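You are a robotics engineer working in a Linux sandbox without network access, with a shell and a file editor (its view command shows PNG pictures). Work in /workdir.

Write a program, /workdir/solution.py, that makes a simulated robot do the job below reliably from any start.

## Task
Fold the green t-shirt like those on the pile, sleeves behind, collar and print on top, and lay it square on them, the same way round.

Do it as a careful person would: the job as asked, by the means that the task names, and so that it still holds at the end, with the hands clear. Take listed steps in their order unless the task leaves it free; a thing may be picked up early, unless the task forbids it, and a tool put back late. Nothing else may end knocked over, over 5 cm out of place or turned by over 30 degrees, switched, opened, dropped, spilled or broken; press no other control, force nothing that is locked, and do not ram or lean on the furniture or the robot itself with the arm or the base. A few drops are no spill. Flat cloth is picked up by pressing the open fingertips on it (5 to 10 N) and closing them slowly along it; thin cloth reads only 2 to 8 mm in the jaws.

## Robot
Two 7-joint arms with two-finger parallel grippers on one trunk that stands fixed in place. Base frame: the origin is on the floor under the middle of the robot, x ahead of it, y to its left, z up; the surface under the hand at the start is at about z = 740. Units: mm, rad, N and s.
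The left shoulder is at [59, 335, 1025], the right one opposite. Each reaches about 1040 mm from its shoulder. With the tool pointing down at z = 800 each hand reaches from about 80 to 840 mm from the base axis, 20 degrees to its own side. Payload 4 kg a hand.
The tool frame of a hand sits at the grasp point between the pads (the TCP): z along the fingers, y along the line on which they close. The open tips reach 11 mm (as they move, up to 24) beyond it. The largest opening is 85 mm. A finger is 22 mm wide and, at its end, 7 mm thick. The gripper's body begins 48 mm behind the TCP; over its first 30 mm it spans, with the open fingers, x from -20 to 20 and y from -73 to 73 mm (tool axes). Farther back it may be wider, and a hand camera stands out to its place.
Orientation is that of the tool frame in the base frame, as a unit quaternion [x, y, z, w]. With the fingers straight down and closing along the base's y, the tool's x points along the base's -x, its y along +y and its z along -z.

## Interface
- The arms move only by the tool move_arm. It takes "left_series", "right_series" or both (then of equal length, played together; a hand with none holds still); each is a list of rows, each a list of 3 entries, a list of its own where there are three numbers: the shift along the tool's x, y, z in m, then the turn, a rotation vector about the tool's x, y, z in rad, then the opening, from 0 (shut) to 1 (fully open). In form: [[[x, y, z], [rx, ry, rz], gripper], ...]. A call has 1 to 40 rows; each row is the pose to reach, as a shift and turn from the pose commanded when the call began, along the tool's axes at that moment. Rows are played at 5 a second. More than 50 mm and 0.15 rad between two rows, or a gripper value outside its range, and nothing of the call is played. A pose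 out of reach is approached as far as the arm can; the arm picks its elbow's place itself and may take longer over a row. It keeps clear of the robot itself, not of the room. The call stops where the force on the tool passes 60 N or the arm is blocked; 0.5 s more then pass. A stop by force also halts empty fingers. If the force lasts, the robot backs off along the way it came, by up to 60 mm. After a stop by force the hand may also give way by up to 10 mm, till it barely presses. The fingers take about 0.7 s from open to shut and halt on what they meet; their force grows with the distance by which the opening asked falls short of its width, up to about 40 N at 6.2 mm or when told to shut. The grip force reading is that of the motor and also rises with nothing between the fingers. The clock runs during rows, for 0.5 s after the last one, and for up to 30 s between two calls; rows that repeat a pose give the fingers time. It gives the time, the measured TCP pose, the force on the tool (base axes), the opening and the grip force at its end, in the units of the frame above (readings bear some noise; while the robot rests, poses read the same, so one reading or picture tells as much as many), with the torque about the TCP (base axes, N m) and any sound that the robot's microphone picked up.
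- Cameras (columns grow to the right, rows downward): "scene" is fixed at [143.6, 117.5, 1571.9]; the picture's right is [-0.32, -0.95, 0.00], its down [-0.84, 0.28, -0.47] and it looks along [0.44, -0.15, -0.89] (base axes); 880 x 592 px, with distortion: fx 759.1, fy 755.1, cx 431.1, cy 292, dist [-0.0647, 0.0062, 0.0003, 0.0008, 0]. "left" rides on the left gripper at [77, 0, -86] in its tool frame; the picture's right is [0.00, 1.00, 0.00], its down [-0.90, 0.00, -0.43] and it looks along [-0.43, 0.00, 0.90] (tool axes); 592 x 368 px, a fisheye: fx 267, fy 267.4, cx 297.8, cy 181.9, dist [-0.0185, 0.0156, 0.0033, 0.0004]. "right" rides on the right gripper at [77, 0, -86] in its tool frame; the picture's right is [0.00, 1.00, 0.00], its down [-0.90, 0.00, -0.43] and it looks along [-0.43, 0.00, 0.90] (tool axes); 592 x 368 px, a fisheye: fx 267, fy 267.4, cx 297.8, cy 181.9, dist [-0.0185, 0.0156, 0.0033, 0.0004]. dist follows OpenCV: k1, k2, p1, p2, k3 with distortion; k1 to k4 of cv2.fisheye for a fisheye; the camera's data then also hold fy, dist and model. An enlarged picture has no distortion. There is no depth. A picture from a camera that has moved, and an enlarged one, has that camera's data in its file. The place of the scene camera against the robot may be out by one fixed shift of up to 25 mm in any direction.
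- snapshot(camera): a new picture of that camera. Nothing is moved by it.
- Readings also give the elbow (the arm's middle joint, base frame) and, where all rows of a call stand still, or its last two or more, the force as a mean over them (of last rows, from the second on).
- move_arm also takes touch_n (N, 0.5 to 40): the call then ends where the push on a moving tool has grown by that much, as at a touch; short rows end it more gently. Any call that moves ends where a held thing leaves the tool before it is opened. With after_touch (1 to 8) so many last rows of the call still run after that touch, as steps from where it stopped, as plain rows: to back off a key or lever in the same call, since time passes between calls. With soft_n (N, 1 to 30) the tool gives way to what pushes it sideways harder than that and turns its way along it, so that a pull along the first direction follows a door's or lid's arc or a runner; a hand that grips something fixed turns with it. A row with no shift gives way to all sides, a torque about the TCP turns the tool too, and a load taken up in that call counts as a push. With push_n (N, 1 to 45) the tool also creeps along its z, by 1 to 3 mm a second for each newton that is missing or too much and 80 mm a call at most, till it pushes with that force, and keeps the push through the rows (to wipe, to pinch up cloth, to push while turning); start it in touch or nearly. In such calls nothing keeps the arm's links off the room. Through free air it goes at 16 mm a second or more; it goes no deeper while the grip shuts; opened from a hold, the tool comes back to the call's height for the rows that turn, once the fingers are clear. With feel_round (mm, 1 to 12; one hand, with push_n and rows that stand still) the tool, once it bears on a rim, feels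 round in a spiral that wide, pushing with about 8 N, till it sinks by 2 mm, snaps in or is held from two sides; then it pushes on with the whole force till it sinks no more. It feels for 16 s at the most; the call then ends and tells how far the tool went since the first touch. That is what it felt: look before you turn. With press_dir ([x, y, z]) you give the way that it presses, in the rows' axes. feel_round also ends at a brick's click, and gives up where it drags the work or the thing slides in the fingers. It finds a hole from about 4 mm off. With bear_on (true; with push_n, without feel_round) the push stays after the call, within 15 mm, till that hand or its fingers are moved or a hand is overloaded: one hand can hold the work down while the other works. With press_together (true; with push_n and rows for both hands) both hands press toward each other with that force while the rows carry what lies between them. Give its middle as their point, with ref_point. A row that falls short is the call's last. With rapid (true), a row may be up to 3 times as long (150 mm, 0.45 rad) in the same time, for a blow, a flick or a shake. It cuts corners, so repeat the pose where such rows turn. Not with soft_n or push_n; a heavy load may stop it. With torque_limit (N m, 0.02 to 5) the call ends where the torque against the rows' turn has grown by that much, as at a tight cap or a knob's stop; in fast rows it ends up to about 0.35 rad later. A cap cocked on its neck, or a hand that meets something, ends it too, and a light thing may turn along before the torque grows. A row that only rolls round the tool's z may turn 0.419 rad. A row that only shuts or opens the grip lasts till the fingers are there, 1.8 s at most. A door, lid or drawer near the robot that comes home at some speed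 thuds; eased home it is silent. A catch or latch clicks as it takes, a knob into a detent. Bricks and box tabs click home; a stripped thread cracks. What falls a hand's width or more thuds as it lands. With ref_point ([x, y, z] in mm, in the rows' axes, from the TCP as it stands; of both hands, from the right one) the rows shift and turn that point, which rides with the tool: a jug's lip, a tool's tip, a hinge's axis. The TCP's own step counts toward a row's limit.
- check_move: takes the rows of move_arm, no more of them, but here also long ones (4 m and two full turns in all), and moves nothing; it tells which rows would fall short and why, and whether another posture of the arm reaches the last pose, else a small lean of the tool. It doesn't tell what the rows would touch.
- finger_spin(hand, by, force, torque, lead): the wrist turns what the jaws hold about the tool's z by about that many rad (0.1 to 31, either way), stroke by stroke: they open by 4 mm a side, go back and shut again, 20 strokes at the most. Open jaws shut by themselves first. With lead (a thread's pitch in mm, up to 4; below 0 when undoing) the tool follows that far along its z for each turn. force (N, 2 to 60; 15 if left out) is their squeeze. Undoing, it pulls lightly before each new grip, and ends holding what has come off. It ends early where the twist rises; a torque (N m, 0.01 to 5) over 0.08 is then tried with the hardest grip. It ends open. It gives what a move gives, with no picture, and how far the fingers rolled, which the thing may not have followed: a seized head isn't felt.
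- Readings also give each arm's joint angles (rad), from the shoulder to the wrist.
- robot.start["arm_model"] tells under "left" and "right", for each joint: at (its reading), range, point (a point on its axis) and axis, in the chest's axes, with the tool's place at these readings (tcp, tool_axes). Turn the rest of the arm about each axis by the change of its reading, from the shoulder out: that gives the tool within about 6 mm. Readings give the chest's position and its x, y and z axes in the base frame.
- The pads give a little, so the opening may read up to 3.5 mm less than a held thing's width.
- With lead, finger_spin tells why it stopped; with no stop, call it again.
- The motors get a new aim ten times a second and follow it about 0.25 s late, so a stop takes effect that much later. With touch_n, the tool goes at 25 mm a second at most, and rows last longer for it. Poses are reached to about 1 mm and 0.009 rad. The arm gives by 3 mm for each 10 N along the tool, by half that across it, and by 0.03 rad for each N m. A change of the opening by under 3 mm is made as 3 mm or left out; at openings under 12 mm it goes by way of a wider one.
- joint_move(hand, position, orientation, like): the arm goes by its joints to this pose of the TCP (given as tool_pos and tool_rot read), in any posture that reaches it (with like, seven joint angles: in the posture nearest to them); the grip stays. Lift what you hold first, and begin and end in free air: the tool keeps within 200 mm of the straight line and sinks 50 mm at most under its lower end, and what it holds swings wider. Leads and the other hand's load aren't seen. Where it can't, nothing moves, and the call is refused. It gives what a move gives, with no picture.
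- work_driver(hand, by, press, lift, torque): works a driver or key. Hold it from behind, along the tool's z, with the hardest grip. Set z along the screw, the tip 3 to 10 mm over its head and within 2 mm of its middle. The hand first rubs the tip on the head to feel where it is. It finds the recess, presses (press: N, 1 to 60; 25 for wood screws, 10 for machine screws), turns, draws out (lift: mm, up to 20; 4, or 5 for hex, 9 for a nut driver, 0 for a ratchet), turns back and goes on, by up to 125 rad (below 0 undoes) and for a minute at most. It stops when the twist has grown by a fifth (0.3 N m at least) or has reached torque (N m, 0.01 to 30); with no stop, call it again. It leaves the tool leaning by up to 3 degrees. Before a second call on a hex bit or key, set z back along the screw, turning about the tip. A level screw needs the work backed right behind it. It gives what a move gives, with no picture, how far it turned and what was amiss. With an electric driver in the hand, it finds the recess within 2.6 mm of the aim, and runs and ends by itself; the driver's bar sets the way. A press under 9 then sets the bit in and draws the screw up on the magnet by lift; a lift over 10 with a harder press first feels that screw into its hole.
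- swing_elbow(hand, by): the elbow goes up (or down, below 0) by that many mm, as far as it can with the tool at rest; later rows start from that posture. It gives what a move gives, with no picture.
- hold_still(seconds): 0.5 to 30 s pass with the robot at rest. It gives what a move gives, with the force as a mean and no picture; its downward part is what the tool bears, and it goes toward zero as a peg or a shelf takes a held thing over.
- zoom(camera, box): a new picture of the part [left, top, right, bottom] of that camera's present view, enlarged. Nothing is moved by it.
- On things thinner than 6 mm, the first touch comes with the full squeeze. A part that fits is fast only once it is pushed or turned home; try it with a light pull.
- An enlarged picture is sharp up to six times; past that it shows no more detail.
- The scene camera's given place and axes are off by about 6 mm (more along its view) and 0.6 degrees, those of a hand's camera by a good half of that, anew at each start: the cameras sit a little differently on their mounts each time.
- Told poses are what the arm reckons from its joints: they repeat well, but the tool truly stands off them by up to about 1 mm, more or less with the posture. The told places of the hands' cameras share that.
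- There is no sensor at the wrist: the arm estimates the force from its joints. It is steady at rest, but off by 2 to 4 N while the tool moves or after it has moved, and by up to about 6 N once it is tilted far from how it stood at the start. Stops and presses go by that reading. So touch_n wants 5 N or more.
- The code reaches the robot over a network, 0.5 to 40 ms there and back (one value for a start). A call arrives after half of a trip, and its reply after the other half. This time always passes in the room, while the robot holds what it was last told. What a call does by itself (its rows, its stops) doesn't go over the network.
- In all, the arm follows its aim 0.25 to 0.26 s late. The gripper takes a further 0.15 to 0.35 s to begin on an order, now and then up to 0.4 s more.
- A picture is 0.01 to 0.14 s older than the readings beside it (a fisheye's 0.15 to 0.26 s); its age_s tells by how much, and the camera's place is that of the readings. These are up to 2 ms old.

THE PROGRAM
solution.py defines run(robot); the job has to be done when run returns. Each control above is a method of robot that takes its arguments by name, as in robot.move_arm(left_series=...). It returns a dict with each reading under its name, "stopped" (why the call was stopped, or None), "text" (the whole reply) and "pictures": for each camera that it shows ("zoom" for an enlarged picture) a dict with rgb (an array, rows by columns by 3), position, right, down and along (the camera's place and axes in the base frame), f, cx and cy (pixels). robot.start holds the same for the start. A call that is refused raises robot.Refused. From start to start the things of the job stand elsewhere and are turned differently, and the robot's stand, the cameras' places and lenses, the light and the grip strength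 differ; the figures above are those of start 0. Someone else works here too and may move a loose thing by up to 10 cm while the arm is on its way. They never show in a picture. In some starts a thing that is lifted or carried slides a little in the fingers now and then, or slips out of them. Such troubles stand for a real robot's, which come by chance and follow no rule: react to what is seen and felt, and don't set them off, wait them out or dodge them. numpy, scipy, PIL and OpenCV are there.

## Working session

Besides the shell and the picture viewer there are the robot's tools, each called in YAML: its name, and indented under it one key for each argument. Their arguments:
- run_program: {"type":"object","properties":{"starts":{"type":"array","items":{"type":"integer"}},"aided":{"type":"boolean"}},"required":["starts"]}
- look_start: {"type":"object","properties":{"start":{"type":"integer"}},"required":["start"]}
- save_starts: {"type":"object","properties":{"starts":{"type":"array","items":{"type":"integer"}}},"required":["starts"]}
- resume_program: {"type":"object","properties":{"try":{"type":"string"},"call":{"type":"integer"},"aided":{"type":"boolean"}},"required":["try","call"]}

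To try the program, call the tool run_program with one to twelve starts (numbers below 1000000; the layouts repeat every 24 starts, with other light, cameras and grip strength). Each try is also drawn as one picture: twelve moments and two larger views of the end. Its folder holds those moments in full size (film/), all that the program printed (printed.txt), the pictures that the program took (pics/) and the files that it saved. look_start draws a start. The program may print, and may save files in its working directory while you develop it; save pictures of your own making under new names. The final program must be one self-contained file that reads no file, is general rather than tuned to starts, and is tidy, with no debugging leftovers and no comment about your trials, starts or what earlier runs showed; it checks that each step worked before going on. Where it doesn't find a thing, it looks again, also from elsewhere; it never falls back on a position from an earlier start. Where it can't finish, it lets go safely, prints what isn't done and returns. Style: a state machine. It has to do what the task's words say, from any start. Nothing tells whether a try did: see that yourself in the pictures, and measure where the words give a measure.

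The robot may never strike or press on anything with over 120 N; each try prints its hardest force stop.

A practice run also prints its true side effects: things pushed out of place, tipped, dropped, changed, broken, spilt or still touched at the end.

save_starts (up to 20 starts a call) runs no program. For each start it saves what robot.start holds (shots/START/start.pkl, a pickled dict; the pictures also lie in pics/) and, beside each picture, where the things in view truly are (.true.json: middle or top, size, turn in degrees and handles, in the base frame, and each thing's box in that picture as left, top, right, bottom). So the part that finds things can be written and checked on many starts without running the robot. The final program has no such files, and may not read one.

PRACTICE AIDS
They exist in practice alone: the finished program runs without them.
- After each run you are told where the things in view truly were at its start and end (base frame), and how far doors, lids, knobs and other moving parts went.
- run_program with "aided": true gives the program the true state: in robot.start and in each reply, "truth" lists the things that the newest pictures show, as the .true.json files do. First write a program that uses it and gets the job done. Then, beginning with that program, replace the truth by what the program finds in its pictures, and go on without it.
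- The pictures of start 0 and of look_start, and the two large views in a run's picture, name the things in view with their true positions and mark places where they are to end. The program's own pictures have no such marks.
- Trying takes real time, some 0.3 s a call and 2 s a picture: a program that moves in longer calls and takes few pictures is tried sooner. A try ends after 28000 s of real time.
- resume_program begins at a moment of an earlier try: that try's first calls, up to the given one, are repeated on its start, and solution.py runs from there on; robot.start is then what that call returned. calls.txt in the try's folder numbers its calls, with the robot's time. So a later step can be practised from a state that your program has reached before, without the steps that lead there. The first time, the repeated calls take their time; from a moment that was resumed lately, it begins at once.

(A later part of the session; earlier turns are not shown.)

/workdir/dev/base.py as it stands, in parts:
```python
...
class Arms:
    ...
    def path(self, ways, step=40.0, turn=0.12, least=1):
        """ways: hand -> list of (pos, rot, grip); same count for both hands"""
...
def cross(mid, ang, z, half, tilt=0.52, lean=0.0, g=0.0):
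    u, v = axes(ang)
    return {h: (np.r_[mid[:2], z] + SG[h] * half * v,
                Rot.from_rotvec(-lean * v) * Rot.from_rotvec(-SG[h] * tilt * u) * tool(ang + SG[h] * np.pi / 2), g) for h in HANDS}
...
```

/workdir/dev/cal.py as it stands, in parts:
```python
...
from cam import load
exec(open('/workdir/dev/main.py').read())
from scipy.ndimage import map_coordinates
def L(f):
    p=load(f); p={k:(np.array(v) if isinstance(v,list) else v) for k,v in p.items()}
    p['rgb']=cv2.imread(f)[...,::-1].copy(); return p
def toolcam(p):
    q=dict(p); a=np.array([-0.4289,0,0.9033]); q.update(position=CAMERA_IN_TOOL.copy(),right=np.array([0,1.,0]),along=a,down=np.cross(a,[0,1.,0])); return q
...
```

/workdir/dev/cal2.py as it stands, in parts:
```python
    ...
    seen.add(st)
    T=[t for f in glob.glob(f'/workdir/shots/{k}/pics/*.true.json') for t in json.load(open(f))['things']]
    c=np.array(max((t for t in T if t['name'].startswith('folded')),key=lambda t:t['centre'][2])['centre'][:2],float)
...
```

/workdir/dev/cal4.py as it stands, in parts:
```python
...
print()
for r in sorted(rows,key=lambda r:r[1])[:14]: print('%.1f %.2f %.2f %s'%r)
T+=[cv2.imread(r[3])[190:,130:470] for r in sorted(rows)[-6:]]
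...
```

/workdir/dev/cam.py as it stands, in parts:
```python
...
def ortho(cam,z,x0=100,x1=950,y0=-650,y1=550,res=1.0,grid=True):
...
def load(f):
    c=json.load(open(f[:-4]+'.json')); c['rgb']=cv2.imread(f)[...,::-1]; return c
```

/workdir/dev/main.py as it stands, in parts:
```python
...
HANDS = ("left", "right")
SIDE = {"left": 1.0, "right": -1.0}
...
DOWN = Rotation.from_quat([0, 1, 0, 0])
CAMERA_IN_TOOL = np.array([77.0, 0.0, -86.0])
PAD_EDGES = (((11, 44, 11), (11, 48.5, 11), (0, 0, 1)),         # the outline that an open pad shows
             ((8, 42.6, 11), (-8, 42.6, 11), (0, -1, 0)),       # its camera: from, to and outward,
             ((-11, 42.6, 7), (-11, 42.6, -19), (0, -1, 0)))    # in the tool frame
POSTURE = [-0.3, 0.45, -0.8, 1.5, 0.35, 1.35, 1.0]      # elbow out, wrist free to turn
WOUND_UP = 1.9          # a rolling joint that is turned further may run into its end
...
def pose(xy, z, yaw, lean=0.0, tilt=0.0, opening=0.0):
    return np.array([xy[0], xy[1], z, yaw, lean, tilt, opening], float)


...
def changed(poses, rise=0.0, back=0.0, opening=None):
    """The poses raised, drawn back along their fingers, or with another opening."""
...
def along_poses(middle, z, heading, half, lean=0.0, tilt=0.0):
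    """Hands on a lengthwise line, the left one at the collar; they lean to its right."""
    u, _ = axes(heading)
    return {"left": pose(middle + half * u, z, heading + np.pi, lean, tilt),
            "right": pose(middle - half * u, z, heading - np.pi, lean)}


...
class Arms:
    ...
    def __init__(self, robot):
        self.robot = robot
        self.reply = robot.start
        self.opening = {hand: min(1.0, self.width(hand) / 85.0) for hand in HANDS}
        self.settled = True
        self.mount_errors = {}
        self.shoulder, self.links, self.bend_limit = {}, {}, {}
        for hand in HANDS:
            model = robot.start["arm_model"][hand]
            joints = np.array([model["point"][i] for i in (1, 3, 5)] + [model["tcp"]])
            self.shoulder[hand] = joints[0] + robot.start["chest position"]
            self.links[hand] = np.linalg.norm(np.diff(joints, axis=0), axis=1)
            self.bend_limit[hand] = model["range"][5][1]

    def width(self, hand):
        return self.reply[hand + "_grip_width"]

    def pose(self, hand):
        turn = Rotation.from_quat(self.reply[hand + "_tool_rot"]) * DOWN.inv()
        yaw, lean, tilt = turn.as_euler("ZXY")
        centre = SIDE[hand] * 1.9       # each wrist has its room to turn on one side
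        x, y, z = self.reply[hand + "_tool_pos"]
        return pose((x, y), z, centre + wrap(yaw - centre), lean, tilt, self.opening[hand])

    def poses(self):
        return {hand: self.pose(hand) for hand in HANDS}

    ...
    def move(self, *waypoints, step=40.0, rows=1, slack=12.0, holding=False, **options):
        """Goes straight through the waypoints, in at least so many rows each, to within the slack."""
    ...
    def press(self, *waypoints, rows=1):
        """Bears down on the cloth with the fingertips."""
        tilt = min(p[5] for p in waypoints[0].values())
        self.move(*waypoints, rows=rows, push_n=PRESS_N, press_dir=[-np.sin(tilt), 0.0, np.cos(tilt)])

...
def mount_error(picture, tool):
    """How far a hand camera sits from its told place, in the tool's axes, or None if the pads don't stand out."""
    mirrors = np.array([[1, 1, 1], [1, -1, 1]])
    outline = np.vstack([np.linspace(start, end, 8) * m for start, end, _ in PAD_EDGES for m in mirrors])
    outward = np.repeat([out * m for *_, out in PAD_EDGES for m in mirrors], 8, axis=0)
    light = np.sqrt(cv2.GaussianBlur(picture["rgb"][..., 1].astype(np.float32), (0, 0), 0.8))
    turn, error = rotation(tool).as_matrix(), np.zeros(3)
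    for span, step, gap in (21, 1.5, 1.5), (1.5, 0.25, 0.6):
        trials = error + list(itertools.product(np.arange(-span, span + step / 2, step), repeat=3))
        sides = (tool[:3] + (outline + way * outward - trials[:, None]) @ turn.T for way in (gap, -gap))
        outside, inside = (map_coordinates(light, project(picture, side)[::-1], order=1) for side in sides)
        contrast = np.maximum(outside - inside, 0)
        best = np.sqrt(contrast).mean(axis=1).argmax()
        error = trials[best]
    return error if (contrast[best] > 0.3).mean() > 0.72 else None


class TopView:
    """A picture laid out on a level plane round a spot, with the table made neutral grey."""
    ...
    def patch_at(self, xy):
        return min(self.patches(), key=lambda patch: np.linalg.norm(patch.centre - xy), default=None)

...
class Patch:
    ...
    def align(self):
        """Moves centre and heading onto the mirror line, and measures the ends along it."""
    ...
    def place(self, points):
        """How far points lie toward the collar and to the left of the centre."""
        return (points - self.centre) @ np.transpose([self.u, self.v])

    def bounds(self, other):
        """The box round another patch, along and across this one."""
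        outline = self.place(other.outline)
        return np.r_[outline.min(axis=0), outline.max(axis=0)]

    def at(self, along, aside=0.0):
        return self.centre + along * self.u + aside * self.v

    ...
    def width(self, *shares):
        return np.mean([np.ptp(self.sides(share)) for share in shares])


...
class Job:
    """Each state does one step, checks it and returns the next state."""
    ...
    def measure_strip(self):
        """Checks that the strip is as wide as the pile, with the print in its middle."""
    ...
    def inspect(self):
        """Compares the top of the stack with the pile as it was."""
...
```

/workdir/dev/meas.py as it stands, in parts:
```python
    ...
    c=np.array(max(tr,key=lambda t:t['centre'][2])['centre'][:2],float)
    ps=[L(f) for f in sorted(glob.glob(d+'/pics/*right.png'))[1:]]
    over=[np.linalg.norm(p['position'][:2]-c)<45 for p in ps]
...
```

View /workdir/pics/a.png

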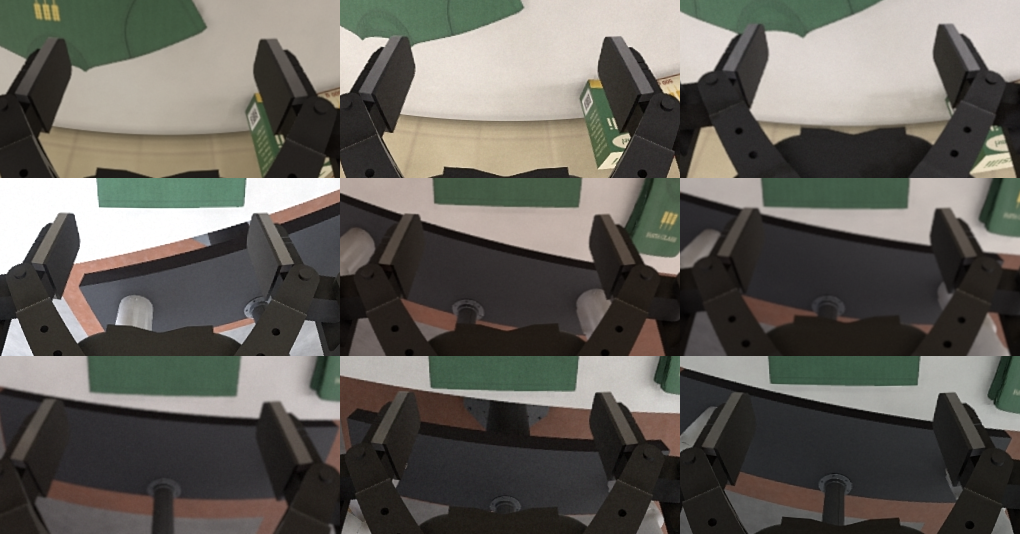

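```bash
cd /workdir/dev && cat > cal5.py <<'E'
from cal import *
src=open('/workdir/dev/main.py').read().replace("return error if (contrast[best] > 0.3).mean() > 0.72 else None","return np.r_[error,(contrast[best] > 0.3).mean(),np.sqrt(contrast[best]).mean()]")
exec(src)
def toolpose(p):
    Rc=np.c_[p['right'],p['down'],p['along']]; t=toolcam(p); Rt=np.c_[t['right'],t['down'],t['along']]
    R=Rotation.from_matrix(Rc@Rt.T); e=(R*DOWN.inv()).as_euler('ZXY')
    return np.r_[p['position']-R.apply(CAMERA_IN_TOOL),e,1]
ps=[L(f) for f in sorted(glob.glob('/workdir/runs/02[278]*/pics/000_[lr]*.png'))]
from multiprocessing import Pool
def ev(a):
    global PAD_EDGES
    near,far,tip=a
    PAD_EDGES=(((near,44,tip),(near,48.5,tip),(0,0,1)),((8,42.6,tip),(-8,42.6,tip),(0,-1,0)),((-far,42.6,7),(-far,42.6,-19),(0,-1,0)))
    R=np.array([mount_error(p,toolpose(p)) for p in ps])
    return '%s mean %s min frac %.2f min score %.2f'%(a,R.mean(0).round(2),R[:,3].min(),R[:,4].min())
with Pool(4) as P:
    for r in P.map(ev,[(n,f,t) for n,f,t in [(11,11,11),(10,11,11),(10,10,11),(9,10,11),(10,9,11),(9,9,11),(10,10,10),(10.5,10.5,11),(11,10,11),(11,9,11),(8,11,11),(10,10,12)]]): print(r)
E
OMP_NUM_THREADS=1 python3 cal5.py
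```

```text
(11, 11, 11) mean [-0.15  0.07  1.66  0.96  1.56] min frac 0.77 min score 1.39
(10, 11, 11) mean [-0.61  0.06  1.24  0.97  1.72] min frac 0.88 min score 1.51
(10, 10, 11) mean [-0.11  0.04  0.8   0.98  1.82] min frac 0.88 min score 1.59
(9, 10, 11) mean [-0.56  0.04  0.33  0.98  1.84] min frac 0.90 min score 1.61
(10, 9, 11) mean [0.42 0.04 0.35 0.98 1.84] min frac 0.90 min score 1.61
(9, 9, 11) mean [-0.01  0.04 -0.18  0.98  1.79] min frac 0.88 min score 1.59
(10, 10, 10) mean [-0.11  0.05 -0.18  0.98  1.82] min frac 0.88 min score 1.58
(10.5, 10.5, 11) mean [-0.11  0.05  1.25  0.97  1.72] min frac 0.88 min score 1.51
(11, 10, 11) mean [0.34 0.05 1.31 0.97 1.72] min frac 0.88 min score 1.51
(11, 9, 11) mean [0.87 0.03 0.84 0.98 1.82] min frac 0.88 min score 1.59
(8, 11, 11) mean [-1.5   0.04  0.3   0.98  1.82] min frac 0.90 min score 1.60
(10, 10, 12) mean [-0.1   0.05  1.79  0.98  1.82] min frac 0.88 min score 1.59
```

```bash
cd /workdir/dev && python3 - <<'E'
s=open('main.py').read()
a=s.index("PAD_EDGES = ("); b=s.index("POSTURE = [")
s=s[:a]+'''PAD_EDGES = (((9.5, 44, 11), (9.5, 48.5, 11), (0, 0, 1)),       # the outline that an open pad shows
             ((8, 42.6, 11), (-8, 42.6, 11), (0, -1, 0)),       # its camera: from, to and outward,
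             ((-9.5, 42.6, 7), (-9.5, 42.6, -19), (0, -1, 0)))  # in the tool frame
'''+s[b:]
open('main.py','w').write(s)
E
sed -i 's/key=lambda r:r\[1\])\[:14\]/key=lambda r:r[2])[:24]/' cal4.py; OMP_NUM_THREADS=1 python3 cal4.py
```

```text
4 (array([-2.  ,  3.  ,  6.75]), np.float64(0.9166666666666666), np.float32(1.6550201))
5 (array([-3.  ,  1.  ,  6.75]), np.float64(0.9166666666666666), np.float32(1.8392683))
15 (array([ 0.25, -1.5 , -9.  ]), np.float64(0.9166666666666666), np.float32(1.6878949))
0.9 1.00 2.06 /workdir/runs/028_start3016/pics/056_right.png
0.9 1.00 2.06 /workdir/runs/028_start3016/pics/036_right.png
0.9 1.00 1.99 /workdir/runs/027_start3001/pics/055_right.png
0.9 1.00 2.00 /workdir/runs/027_start3001/pics/036_right.png
1.0 0.94 1.88 /workdir/runs/027_start3005/pics/084_right.png
1.1 0.98 1.86 /workdir/runs/023_start2022/pics/107_right.png
1.1 0.92 1.82 /workdir/runs/023_start2018/pics/111_right.png
1.3 0.73 1.44 /workdir/runs/027_start3007/pics/015_left.png
13.2 0.67 1.20 /workdir/runs/023_start2019/pics/018_left.png
14.2 0.69 1.28 /workdir/runs/028_start3020/pics/018_left.png
19.8 0.60 1.00 /workdir/runs/023_start2018/pics/018_left.png
20.7 0.58 0.90 /workdir/runs/027_start3011/pics/020_left.png
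29.8 0.69 1.11 /workdir/runs/028_start3019/pics/015_left.png
32.0 0.52 1.06 /workdir/runs/027_start3003/pics/015_left.png

20.7 0.58 0.90 /workdir/runs/027_start3011/pics/020_left.png
19.8 0.60 1.00 /workdir/runs/023_start2018/pics/018_left.png
32.0 0.52 1.06 /workdir/runs/027_start3003/pics/015_left.png
29.8 0.69 1.11 /workdir/runs/028_start3019/pics/015_left.png
13.2 0.67 1.20 /workdir/runs/023_start2019/pics/018_left.png
0.0 0.92 1.28 /workdir/runs/028_start3015/pics/015_left.png
14.2 0.69 1.28 /workdir/runs/028_start3020/pics/018_left.png
0.0 0.90 1.28 /workdir/runs/027_start3008/pics/020_left.png
0.6 0.75 1.29 /workdir/runs/023_start2014/pics/018_right.png
0.4 0.90 1.29 /workdir/runs/028_start3022/pics/015_right.png
0.5 0.92 1.31 /workdir/runs/028_start3016/pics/015_left.png
0.2 0.92 1.35 /workdir/runs/027_start3002/pics/017_left.png
0.4 0.92 1.35 /workdir/runs/028_start3023/pics/015_left.png
0.2 0.90 1.36 /workdir/runs/027_start3009/pics/015_left.png
0.2 0.85 1.37 /workdir/runs/023_start2011/pics/018_left.png
0.2 0.85 1.43 /workdir/runs/023_start2015/pics/020_left.png
0.4 0.90 1.43 /workdir/runs/023_start2016/pics/015_right.png
1.3 0.73 1.44 /workdir/runs/027_start3007/pics/015_left.png
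0.2 0.90 1.46 /workdir/runs/027_start3006/pics/020_left.png
0.4 0.90 1.47 /workdir/runs/023_start2017/pics/106_right.png
0.6 0.92 1.47 /workdir/runs/027_start3000/pics/018_right.png
0.6 0.92 1.47 /workdir/runs/023_start2017/pics/081_right.png
0.4 0.92 1.47 /workdir/runs/027_start3010/pics/015_left.png
0.0 0.85 1.48 /workdir/runs/028_start3018/pics/015_left.png
```

```bash
cd /workdir && python3 - <<'E'
s=open('dev/main.py').read()
def rep(a,b):
    global s
    assert s.count(a)==1,(s.count(a),a); s=s.replace(a,b)
rep("(contrast[best] > 0.3).mean() > 0.72","(contrast[best] > 0.3).mean() > 0.8")
open('dev/main.py','w').write(s)
E
cat > dev/exp_roll.py <<'E'

def roll_strip(self):
    A = self.arms
    A.mount_errors = {"left": np.array([-3.0, -1.75, 15.5]), "right": np.array([7.5, -0.25, -5.0])}
    for aside_, up, gain in ROLLS:
        strip = self.strip
        off = strip.place(strip.emblem)[1]
        spots = along_poses(strip.at((strip.bottom + strip.top) / 2 + SHIFT, aside_), self.table + 24, strip.heading, HALF, 0.0, self.side_tilt)
        spots = changed(spots, opening=OPEN)
        A.move(changed(spots, rise=110), changed(spots, rise=12))
        A.press(A.poses(), rows=5)
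        light = changed(A.poses(), rise=up)
        slid = {h: p + np.r_[-gain * off * strip.v, np.zeros(5)] for h, p in light.items()}
        A.move(light, slid, step=5)
        A.move(changed(slid, rise=70))
        self.measure_strip()
    return None
Job.roll_strip = roll_strip
E
cat > dev/mkx.sh <<'E'
#!/bin/bash
cd /workdir; cat dev/main.py $1 dev/hook.py > solution.py; printf 'VARIANTS = {}\nSIDEVIEW = False\nRESUME = RESUME_AT = HACK = None\n%s\n' "$2" >> solution.py; python3 -c "import ast;ast.parse(open('/workdir/solution.py').read())"
E
ls runs/029_start3012/*.pkl | head -12; bash dev/mkx.sh dev/exp_roll.py 'RESUME="/workdir/runs/029_start3012/state_029.pkl"; RESUME_AT="roll_strip"; ROLLS=[(0,3,2.0),(0,3,2.0)]; SHIFT=0; HALF=150; OPEN=0.5'
```

```text
runs/029_start3012/state_000.pkl
runs/029_start3012/state_001.pkl
runs/029_start3012/state_010.pkl
runs/029_start3012/state_013.pkl
runs/029_start3012/state_020.pkl
runs/029_start3012/state_025.pkl
runs/029_start3012/state_029.pkl
runs/029_start3012/state_038.pkl
runs/029_start3012/state_042.pkl
runs/029_start3012/state_051.pkl
runs/029_start3012/state_055.pkl
runs/029_start3012/state_064.pkl
```

resume_program:
  try: "029_start3012"
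  call: 29
  aided: true

```text
start 3012: the program ran to its end; ended at 107 s after 22 calls; force stops 0; side effects: none; picture: runs/030_start3012/film.png
truly, at the start (base frame, mm): green t-shirt middle [548.0, 178.0, 742.0], its own corners (two of the hem, then the upper outer ends) [[343.0, 376.0, 742.0], [295.0, 47.0, 742.0], [625.0, -88.0, 743.0], [698.0, 411.0, 743.0]], the middle of its top edge [749.0, 149.0, 742.0], 100% lying open; folded green t-shirt middle [421.0, -299.0, 792.0], turned -90.0 degrees; folded green t-shirt middle [427.0, -305.0, 771.0], turned -89.0 degrees; folded green t-shirt middle [430.0, -301.0, 750.0], turned -91.0 degrees
truly, at the end (base frame, mm): green t-shirt middle [672.0, 21.0, 746.0], its own corners (two of the hem, then the upper outer ends) [[469.0, -96.0, 742.0], [507.0, -134.0, 742.0], [754.0, 102.0, 741.0], [781.0, 46.0, 745.0]], the middle of its top edge [826.0, 150.0, 742.0], 55% lying open; folded green t-shirt middle [421.0, -299.0, 792.0], turned -90.0 degrees; fusilli box middle [887.0, 580.0, 832.0], turned -99.0 degrees; folded green t-shirt middle [427.0, -305.0, 771.0], turned -89.0 degrees; folded green t-shirt middle [430.0, -301.0, 750.0], turned -91.0 degrees
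```

```bash
cd /workdir && cut -c1-260 runs/030_start3012/notes.txt; cut -c1-200 runs/030_start3012/log.txt
```

```text
#6 None ['right hand out of reach, approached as far as the arm can: row 15 (row 15: joint 4 at its end (1 is at the shoulder); short by 5.0 mm and 0.035 rad)']
#9 None ['right hand out of reach, approached as far as the arm can: row 1 (row 1: joint 4 at its end (1 is at the shoulder); short by 30.0 mm and 0.035 rad)']
#11 strip c=[634,48] h=33.1 L=433 [-211,222] asym=3.9 emb=[107,23] sides=[[-90,90],[-93,91],[-96,93],[-94,95],[-93,98]] hem [-217,14] [-206,-37] sleeve [128,24] [119,-36] neck [214,25] mid [15,2,746] top 767
#17 None ['right hand out of reach, approached as far as the arm can: row 15 (row 15: joint 4 at its end (1 is at the shoulder); short by 9.0 mm and 0.07 rad)']
#20 None ['right hand out of reach, approached as far as the arm can: row 1 (row 1: joint 4 at its end (1 is at the shoulder); short by 20.0 mm and 0.035 rad)']
#22 strip c=[660,12] h=33.2 L=433 [-211,223] asym=3.9 emb=[107,23] sides=[[-90,91],[-92,92],[-97,92],[-94,94],[-93,97]] hem [-219,14] [-208,-37] sleeve [127,24] [119,-37] neck [214,25] mid [14,1,746] top 767
real 113 s
== roll_strip
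1 t=74.3 real=6 stop=None l p=[743. 166. 777.] F=[1. 2. 1.] w=42.8 g=0 | r p=[492.   2. 778.] F=[-2. -0. -0.] w=43.3 g=0 
2 t=75.8 real=15 stop=None l p=[747. 169. 767.] F=[-1.  0.  3.] w=42.8 g=0 | r p=[492.   3. 766.] F=[-2. -0.  6.] w=43.3 g=1 
3 t=78.5 real=33 stop=None l p=[772. 131. 769.] F=[1. 2. 0.] w=42.8 g=0 | r p=[516. -36. 766.] F=[-0.  1.  2.] w=43.3 g=1 
4 t=79.6 real=39 stop=None l p=[773. 130. 840.] F=[1. 1. 1.] w=42.8 g=0 | r p=[517. -37. 837.] F=[1. 0. 1.] w=43.3 g=0 
== measure_strip
5 t=81.2 real=42 stop=None l p=[773. 130. 900.] F=[ 1.  2. -0.] w=42.8 g=0 | r p=[517. -37. 896.] F=[-1.  0. -1.] w=43.3 g=0 
6 t=85.3 real=45 stop=None l p=[520. 450. 980.] F=[-1.  1. -0.] w=85.3 g=0 | r p=[640.  30. 991.] F=[ 0. -0.  1.] w=85.3 g=0 ['right hand out of reach, approached as far as the arm can: row 15 (row 15
9 t=87.2 real=49 stop=None l p=[520. 451. 980.] F=[-1.  1. -0.] w=85.3 g=0 | r p=[645.  22. 992.] F=[-1. -0. -1.] w=85.3 g=0 ['right hand out of reach, approached as far as the arm can: row 1 (row 1: 
12 t=93.4 real=60 stop=None l p=[764. 135. 774.] F=[-0.  2.  0.] w=42.4 g=0 | r p=[513. -30. 776.] F=[-2.  1. -1.] w=42.4 g=0 
13 t=94.9 real=71 stop=None l p=[770. 138. 766.] F=[-2.  2.  6.] w=42.4 g=1 | r p=[514. -30. 766.] F=[-1. -2.  7.] w=42.8 g=2 
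14 t=97.6 real=93 stop=None l p=[797. 100. 766.] F=[-1.  2.  2.] w=42.4 g=0 | r p=[539. -69. 766.] F=[-1.  2.  1.] w=42.4 g=0 
15 t=98.5 real=99 stop=None l p=[796.  97. 837.] F=[-0.  1.  0.] w=42.4 g=0 | r p=[539. -71. 836.] F=[-1. -0. -2.] w=42.4 g=0 
== measure_strip
16 t=100.2 real=102 stop=None l p=[796.  97. 897.] F=[0. 2. 0.] w=42.4 g=0 | r p=[540. -71. 896.] F=[ 1. -0. -0.] w=42.4 g=0 
17 t=103.9 real=106 stop=None l p=[519. 419. 979.] F=[ 1.  0. -0.] w=85.3 g=0 | r p=[658.  -3. 989.] F=[-2. -1. -1.] w=84.8 g=0 ['right hand out of reach, approached as far as the arm can: row 15 (row
20 t=105.7 real=110 stop=None l p=[520. 419. 980.] F=[ 1.  1. -0.] w=85.3 g=0 | r p=[661.  -7. 989.] F=[-1.  1. -2.] w=84.8 g=0 ['right hand out of reach, approached as far as the arm can: row 1 (row 
```

```bash
cd /workdir && cat > dev/tops.py <<'E'
import sys,glob,re,os,json; sys.path.insert(0,'/workdir/dev')
from cam import *
rows=[]
for d in sys.argv[1:]:
    d=glob.glob('/workdir/runs/'+d)[0]; k=int(d.split('start')[-1])%24
    tr=[t for f in glob.glob(f'/workdir/shots/{k}/pics/*.true.json') for t in json.load(open(f))['things'] if t['name'].startswith('folded')]
    x,y=max(tr,key=lambda t:t['centre'][2])['centre'][:2]; T=[]
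    for f in sorted(glob.glob(d+'/pics/*right.png'))[1:]:
        p=load(f)
        if np.linalg.norm(np.array(p['position'][:2])-[x,y])>45 or p['position'][2]<1120 or p['along'][2]>-0.95: continue
        z=821 if p['position'][2]>1150 else 789
        im=ortho(p,z,x0=x-140,x1=x+140,y0=y-130,y1=y+130,res=0.7,grid=False)[:400,:370].copy()
        cv2.rectangle(im,(int((130-94.5)/.7),int((140-114.5)/.7)),(int((130+94.5)/.7),int((140+114.5)/.7)),(0,0,255),1)
        cv2.putText(im,os.path.basename(d)+' '+os.path.basename(f)[:3],(4,14),0,0.5,(255,0,0),1); T.append(im)
    T=T[-4:]; T+=[np.zeros_like(T[0])]*(4-len(T)); rows.append(np.hstack(T))
cv2.imwrite('/workdir/pics/a.png',np.vstack(rows))
E
python3 dev/tops.py 027*3000 027*3001 028*3013
```

```text
(no output)
```

View /workdir/pics/a.png

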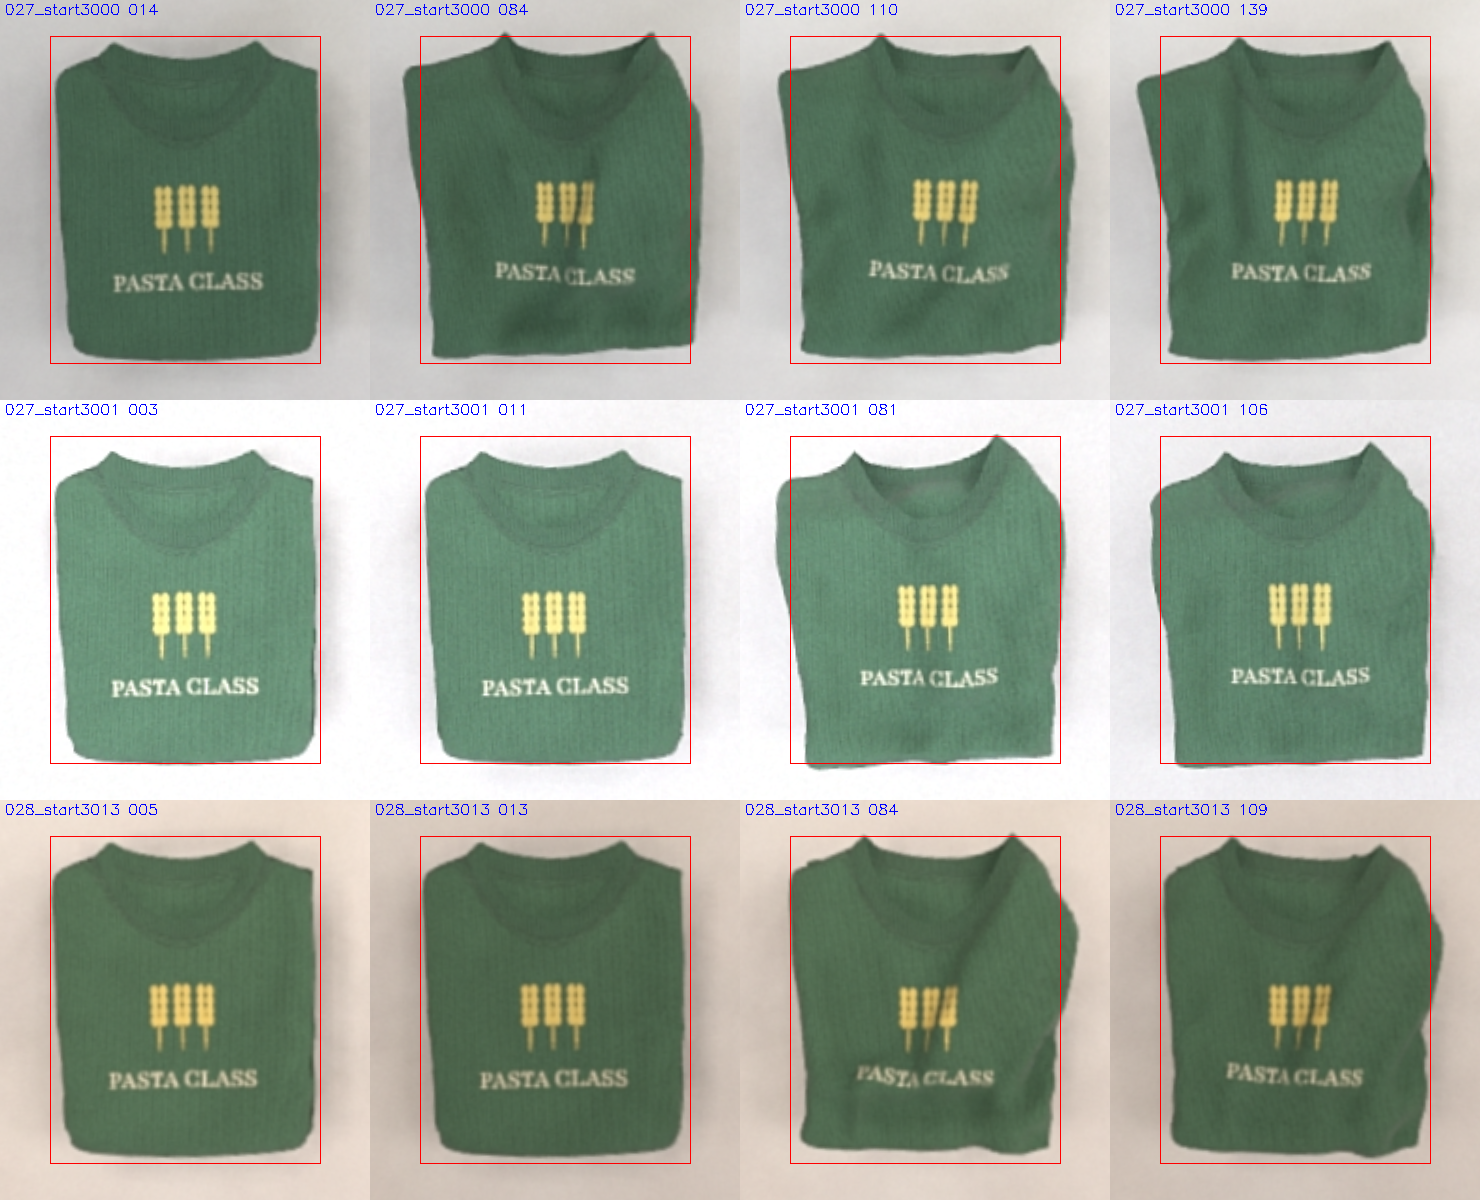

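View /workdir/runs/027_start3000/film.png

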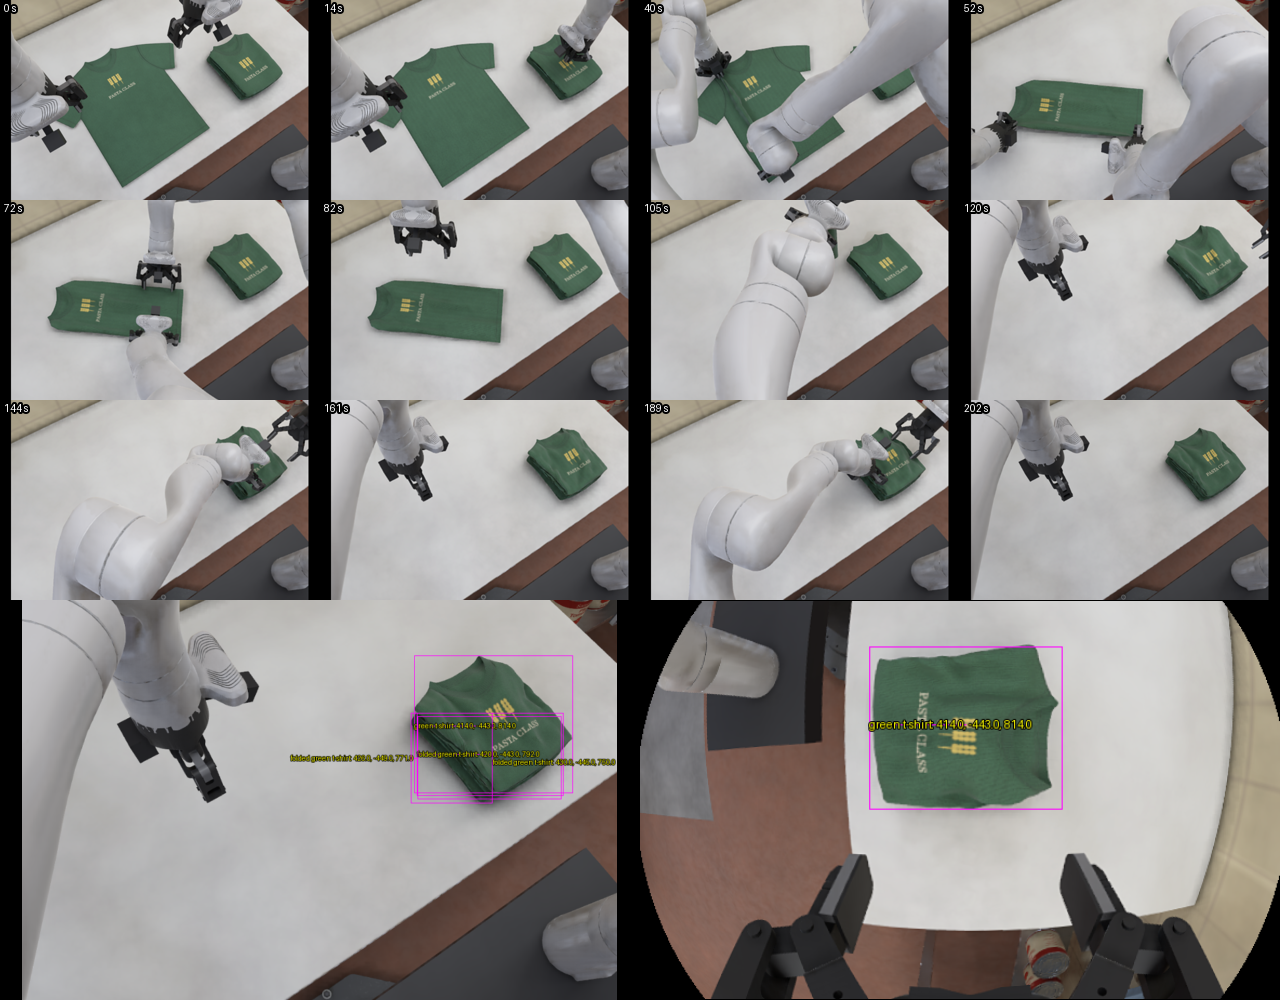

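```bash
cd /workdir && cat > dev/exp_sq.py <<'E'

def _load(f):
    import json
    p = {k: (np.array(v) if isinstance(v, list) else v) for k, v in json.load(open(f[:-4] + ".json")).items()}
    p["rgb"] = cv2.imread(f)[..., ::-1].copy()
    a = np.array([-0.4305, 0, 0.9026]); Rt = np.c_[[0, 1., 0], np.cross(a, [0, 1., 0]), a]
    R = Rotation.from_matrix(np.c_[p["right"], p["down"], p["along"]] @ Rt.T)
    return p, np.r_[p["position"] - R.apply(CAMERA_IN_TOOL), (R * DOWN.inv()).as_euler("ZXY"), 1], R

def restore(self):
    A = self.arms
    A.mount_errors = {h: mount_error(*_load(FOLDER + "/pics/000_%s.png" % h)[:2]) for h in HANDS}
    p, tool, R = _load(FOLDER + "/pics/" + PILEPIC)
    p["position"] = p["position"] + R.apply(A.mount_errors["right"])
    self.near, self.far, self.pile_top, self.laid = "right", "left", 803.0, True
    c = p["position"][:2]
    self.pile = TopView(p, 789, c, 290, 1.045).patch_at(c); self.pile.align()
    self.fold = self.pile.width(0.3, 0.5, 0.7) / 2 + 1
    A.opening = {h: 0.35 for h in HANDS}
    return EXP(self) if EXP else self.inspect

def look(self):
    self.squarings = 0
    self.inspect()

def nudge(self, side, depth, tilt=0.0, height=26, opening=0.5, back=0):
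    pile = self.pile
    o = pile.place(self.top.outline)
    along, aside = o[(side * o[:, 1]).argmax()]
    edge = pile.bounds(pile)[2 + side]
    def at(a, up=0):
        return {self.near: pose(pile.at(along - back, a), self.pile_top + height + up, pile.heading + SIDE[self.near] * np.pi / 2, 0, side * tilt, opening)}
    out, ins = aside + side * 30, edge + side * (11 - depth - 20 * np.sin(tilt))
    self.arms.move(at(out, 80), at(out))
    self.arms.move(at(ins), at(ins), at(out, 5), step=10)
    self.arms.move(at(out, 80))

_Job_init = Job.__init__
def _init(self, robot):
    import pickle
    class R:
        start = dict(pickle.load(open("/workdir/shots/%d/start.pkl" % (int(FOLDER.split("start")[-1]) % 24), "rb")), **{k: v for k, v in robot.start.items() if k not in ("arm_model", "pictures")})
    _Job_init(self, R); self.arms.robot = robot
Job.__init__ = _init
Job.prepare = restore
E
bash dev/mkx.sh dev/exp_sq.py 'FOLDER="/workdir/runs/027_start3000"; PILEPIC="014_right.png"
def EXP(s):
    look(s); nudge(s,1,12); look(s); nudge(s,-1,12); look(s); s.pat(); look(s); nudge(s,1,15,0.3); look(s)'
```

```text
(no output)
```

resume_program:
  try: "027_start3000"
  call: 63
  aided: true

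```text
start 3000: the program ran to its end; ended at 174 s after 40 calls; force stops 0; side effects: none; picture: runs/031_start3000/film.png
truly, at the start (base frame, mm): green t-shirt middle [532.0, -47.0, 742.0], its own corners (two of the hem, then the upper outer ends) [[297.0, 115.0, 742.0], [304.0, -218.0, 742.0], [652.0, -297.0, 742.0], [642.0, 208.0, 743.0]], the middle of its top edge [735.0, -43.0, 742.0], 100% lying open; folded green t-shirt middle [421.0, -449.0, 792.0], turned -90.0 degrees; folded green t-shirt middle [427.0, -455.0, 771.0], turned -89.0 degrees; folded green t-shirt middle [430.0, -451.0, 750.0], turned -91.0 degrees
truly, at the end (base frame, mm): green t-shirt middle [416.0, -448.0, 815.0], its own corners (two of the hem, then the upper outer ends) [[511.0, -399.0, 816.0], [512.0, -486.0, 809.0], [460.0, -439.0, 811.0], [478.0, -463.0, 815.0]], the middle of its top edge [526.0, -467.0, 804.0], 29% lying open; folded green t-shirt middle [421.0, -449.0, 792.0], turned -90.0 degrees; folded green t-shirt middle [427.0, -455.0, 771.0], turned -89.0 degrees; folded green t-shirt middle [430.0, -451.0, 750.0], turned -91.0 degrees
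```

```bash
cd /workdir && cut -c1-260 runs/031_start3000/notes.txt; sed -i 's/T=T\[-4:\]; T+=\[np.zeros_like(T\[0\])\]\*(4-len(T)); rows.append(np.hstack(T))/T=T[-8:]; T+=[np.zeros_like(T[0])]*(-len(T)%4); rows+=[np.hstack(T[i:i+4]) for i in range(0,len(T),4)]/' dev/tops.py; python3 dev/tops.py 031*3000
```

```text
#4 top0 edges=[3,-8,6,14] off=[3,-4] h=1.7 asym=3.6 fill=0.874 sides=[[-92,91],[-96,92],[-98,102],[-93,105]] hem [94,54] [96,-41] sleeve [44,7] [61,-17] neck [109,-18] mid [0,1,817] top 851
#11 top0 edges=[4,-8,8,8] off=[3,-4] h=0.8 asym=3.0 fill=0.891 sides=[[-92,91],[-96,93],[-98,98],[-94,99]] hem [96,51] [96,-41] sleeve [44,7] [61,-17] neck [109,-19] mid [0,1,817] top 851
#18 top0 edges=[4,-4,7,8] off=[3,-4] h=1.3 asym=3.0 fill=0.901 sides=[[-92,91],[-94,93],[-94,98],[-90,99]] hem [96,51] [95,-41] sleeve [44,7] [61,-17] neck [109,-18] mid [0,1,817] top 850
#33 top0 edges=[3,-11,5,11] off=[5,-11] h=0.3 asym=3.4 fill=0.869 sides=[[-90,91],[-95,94],[-101,101],[-92,102]] hem [95,50] [95,-40] sleeve [44,7] [61,-17] neck [109,-21] mid [0,0,814] top 837
#40 top0 edges=[4,-11,8,3] off=[5,-11] h=-1.0 asym=3.5 fill=0.885 sides=[[-91,91],[-95,93],[-101,93],[-92,94]] hem [96,45] [95,-41] sleeve [44,7] [61,-17] neck [109,-22] mid [0,0,815] top 837
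real 189 s
```

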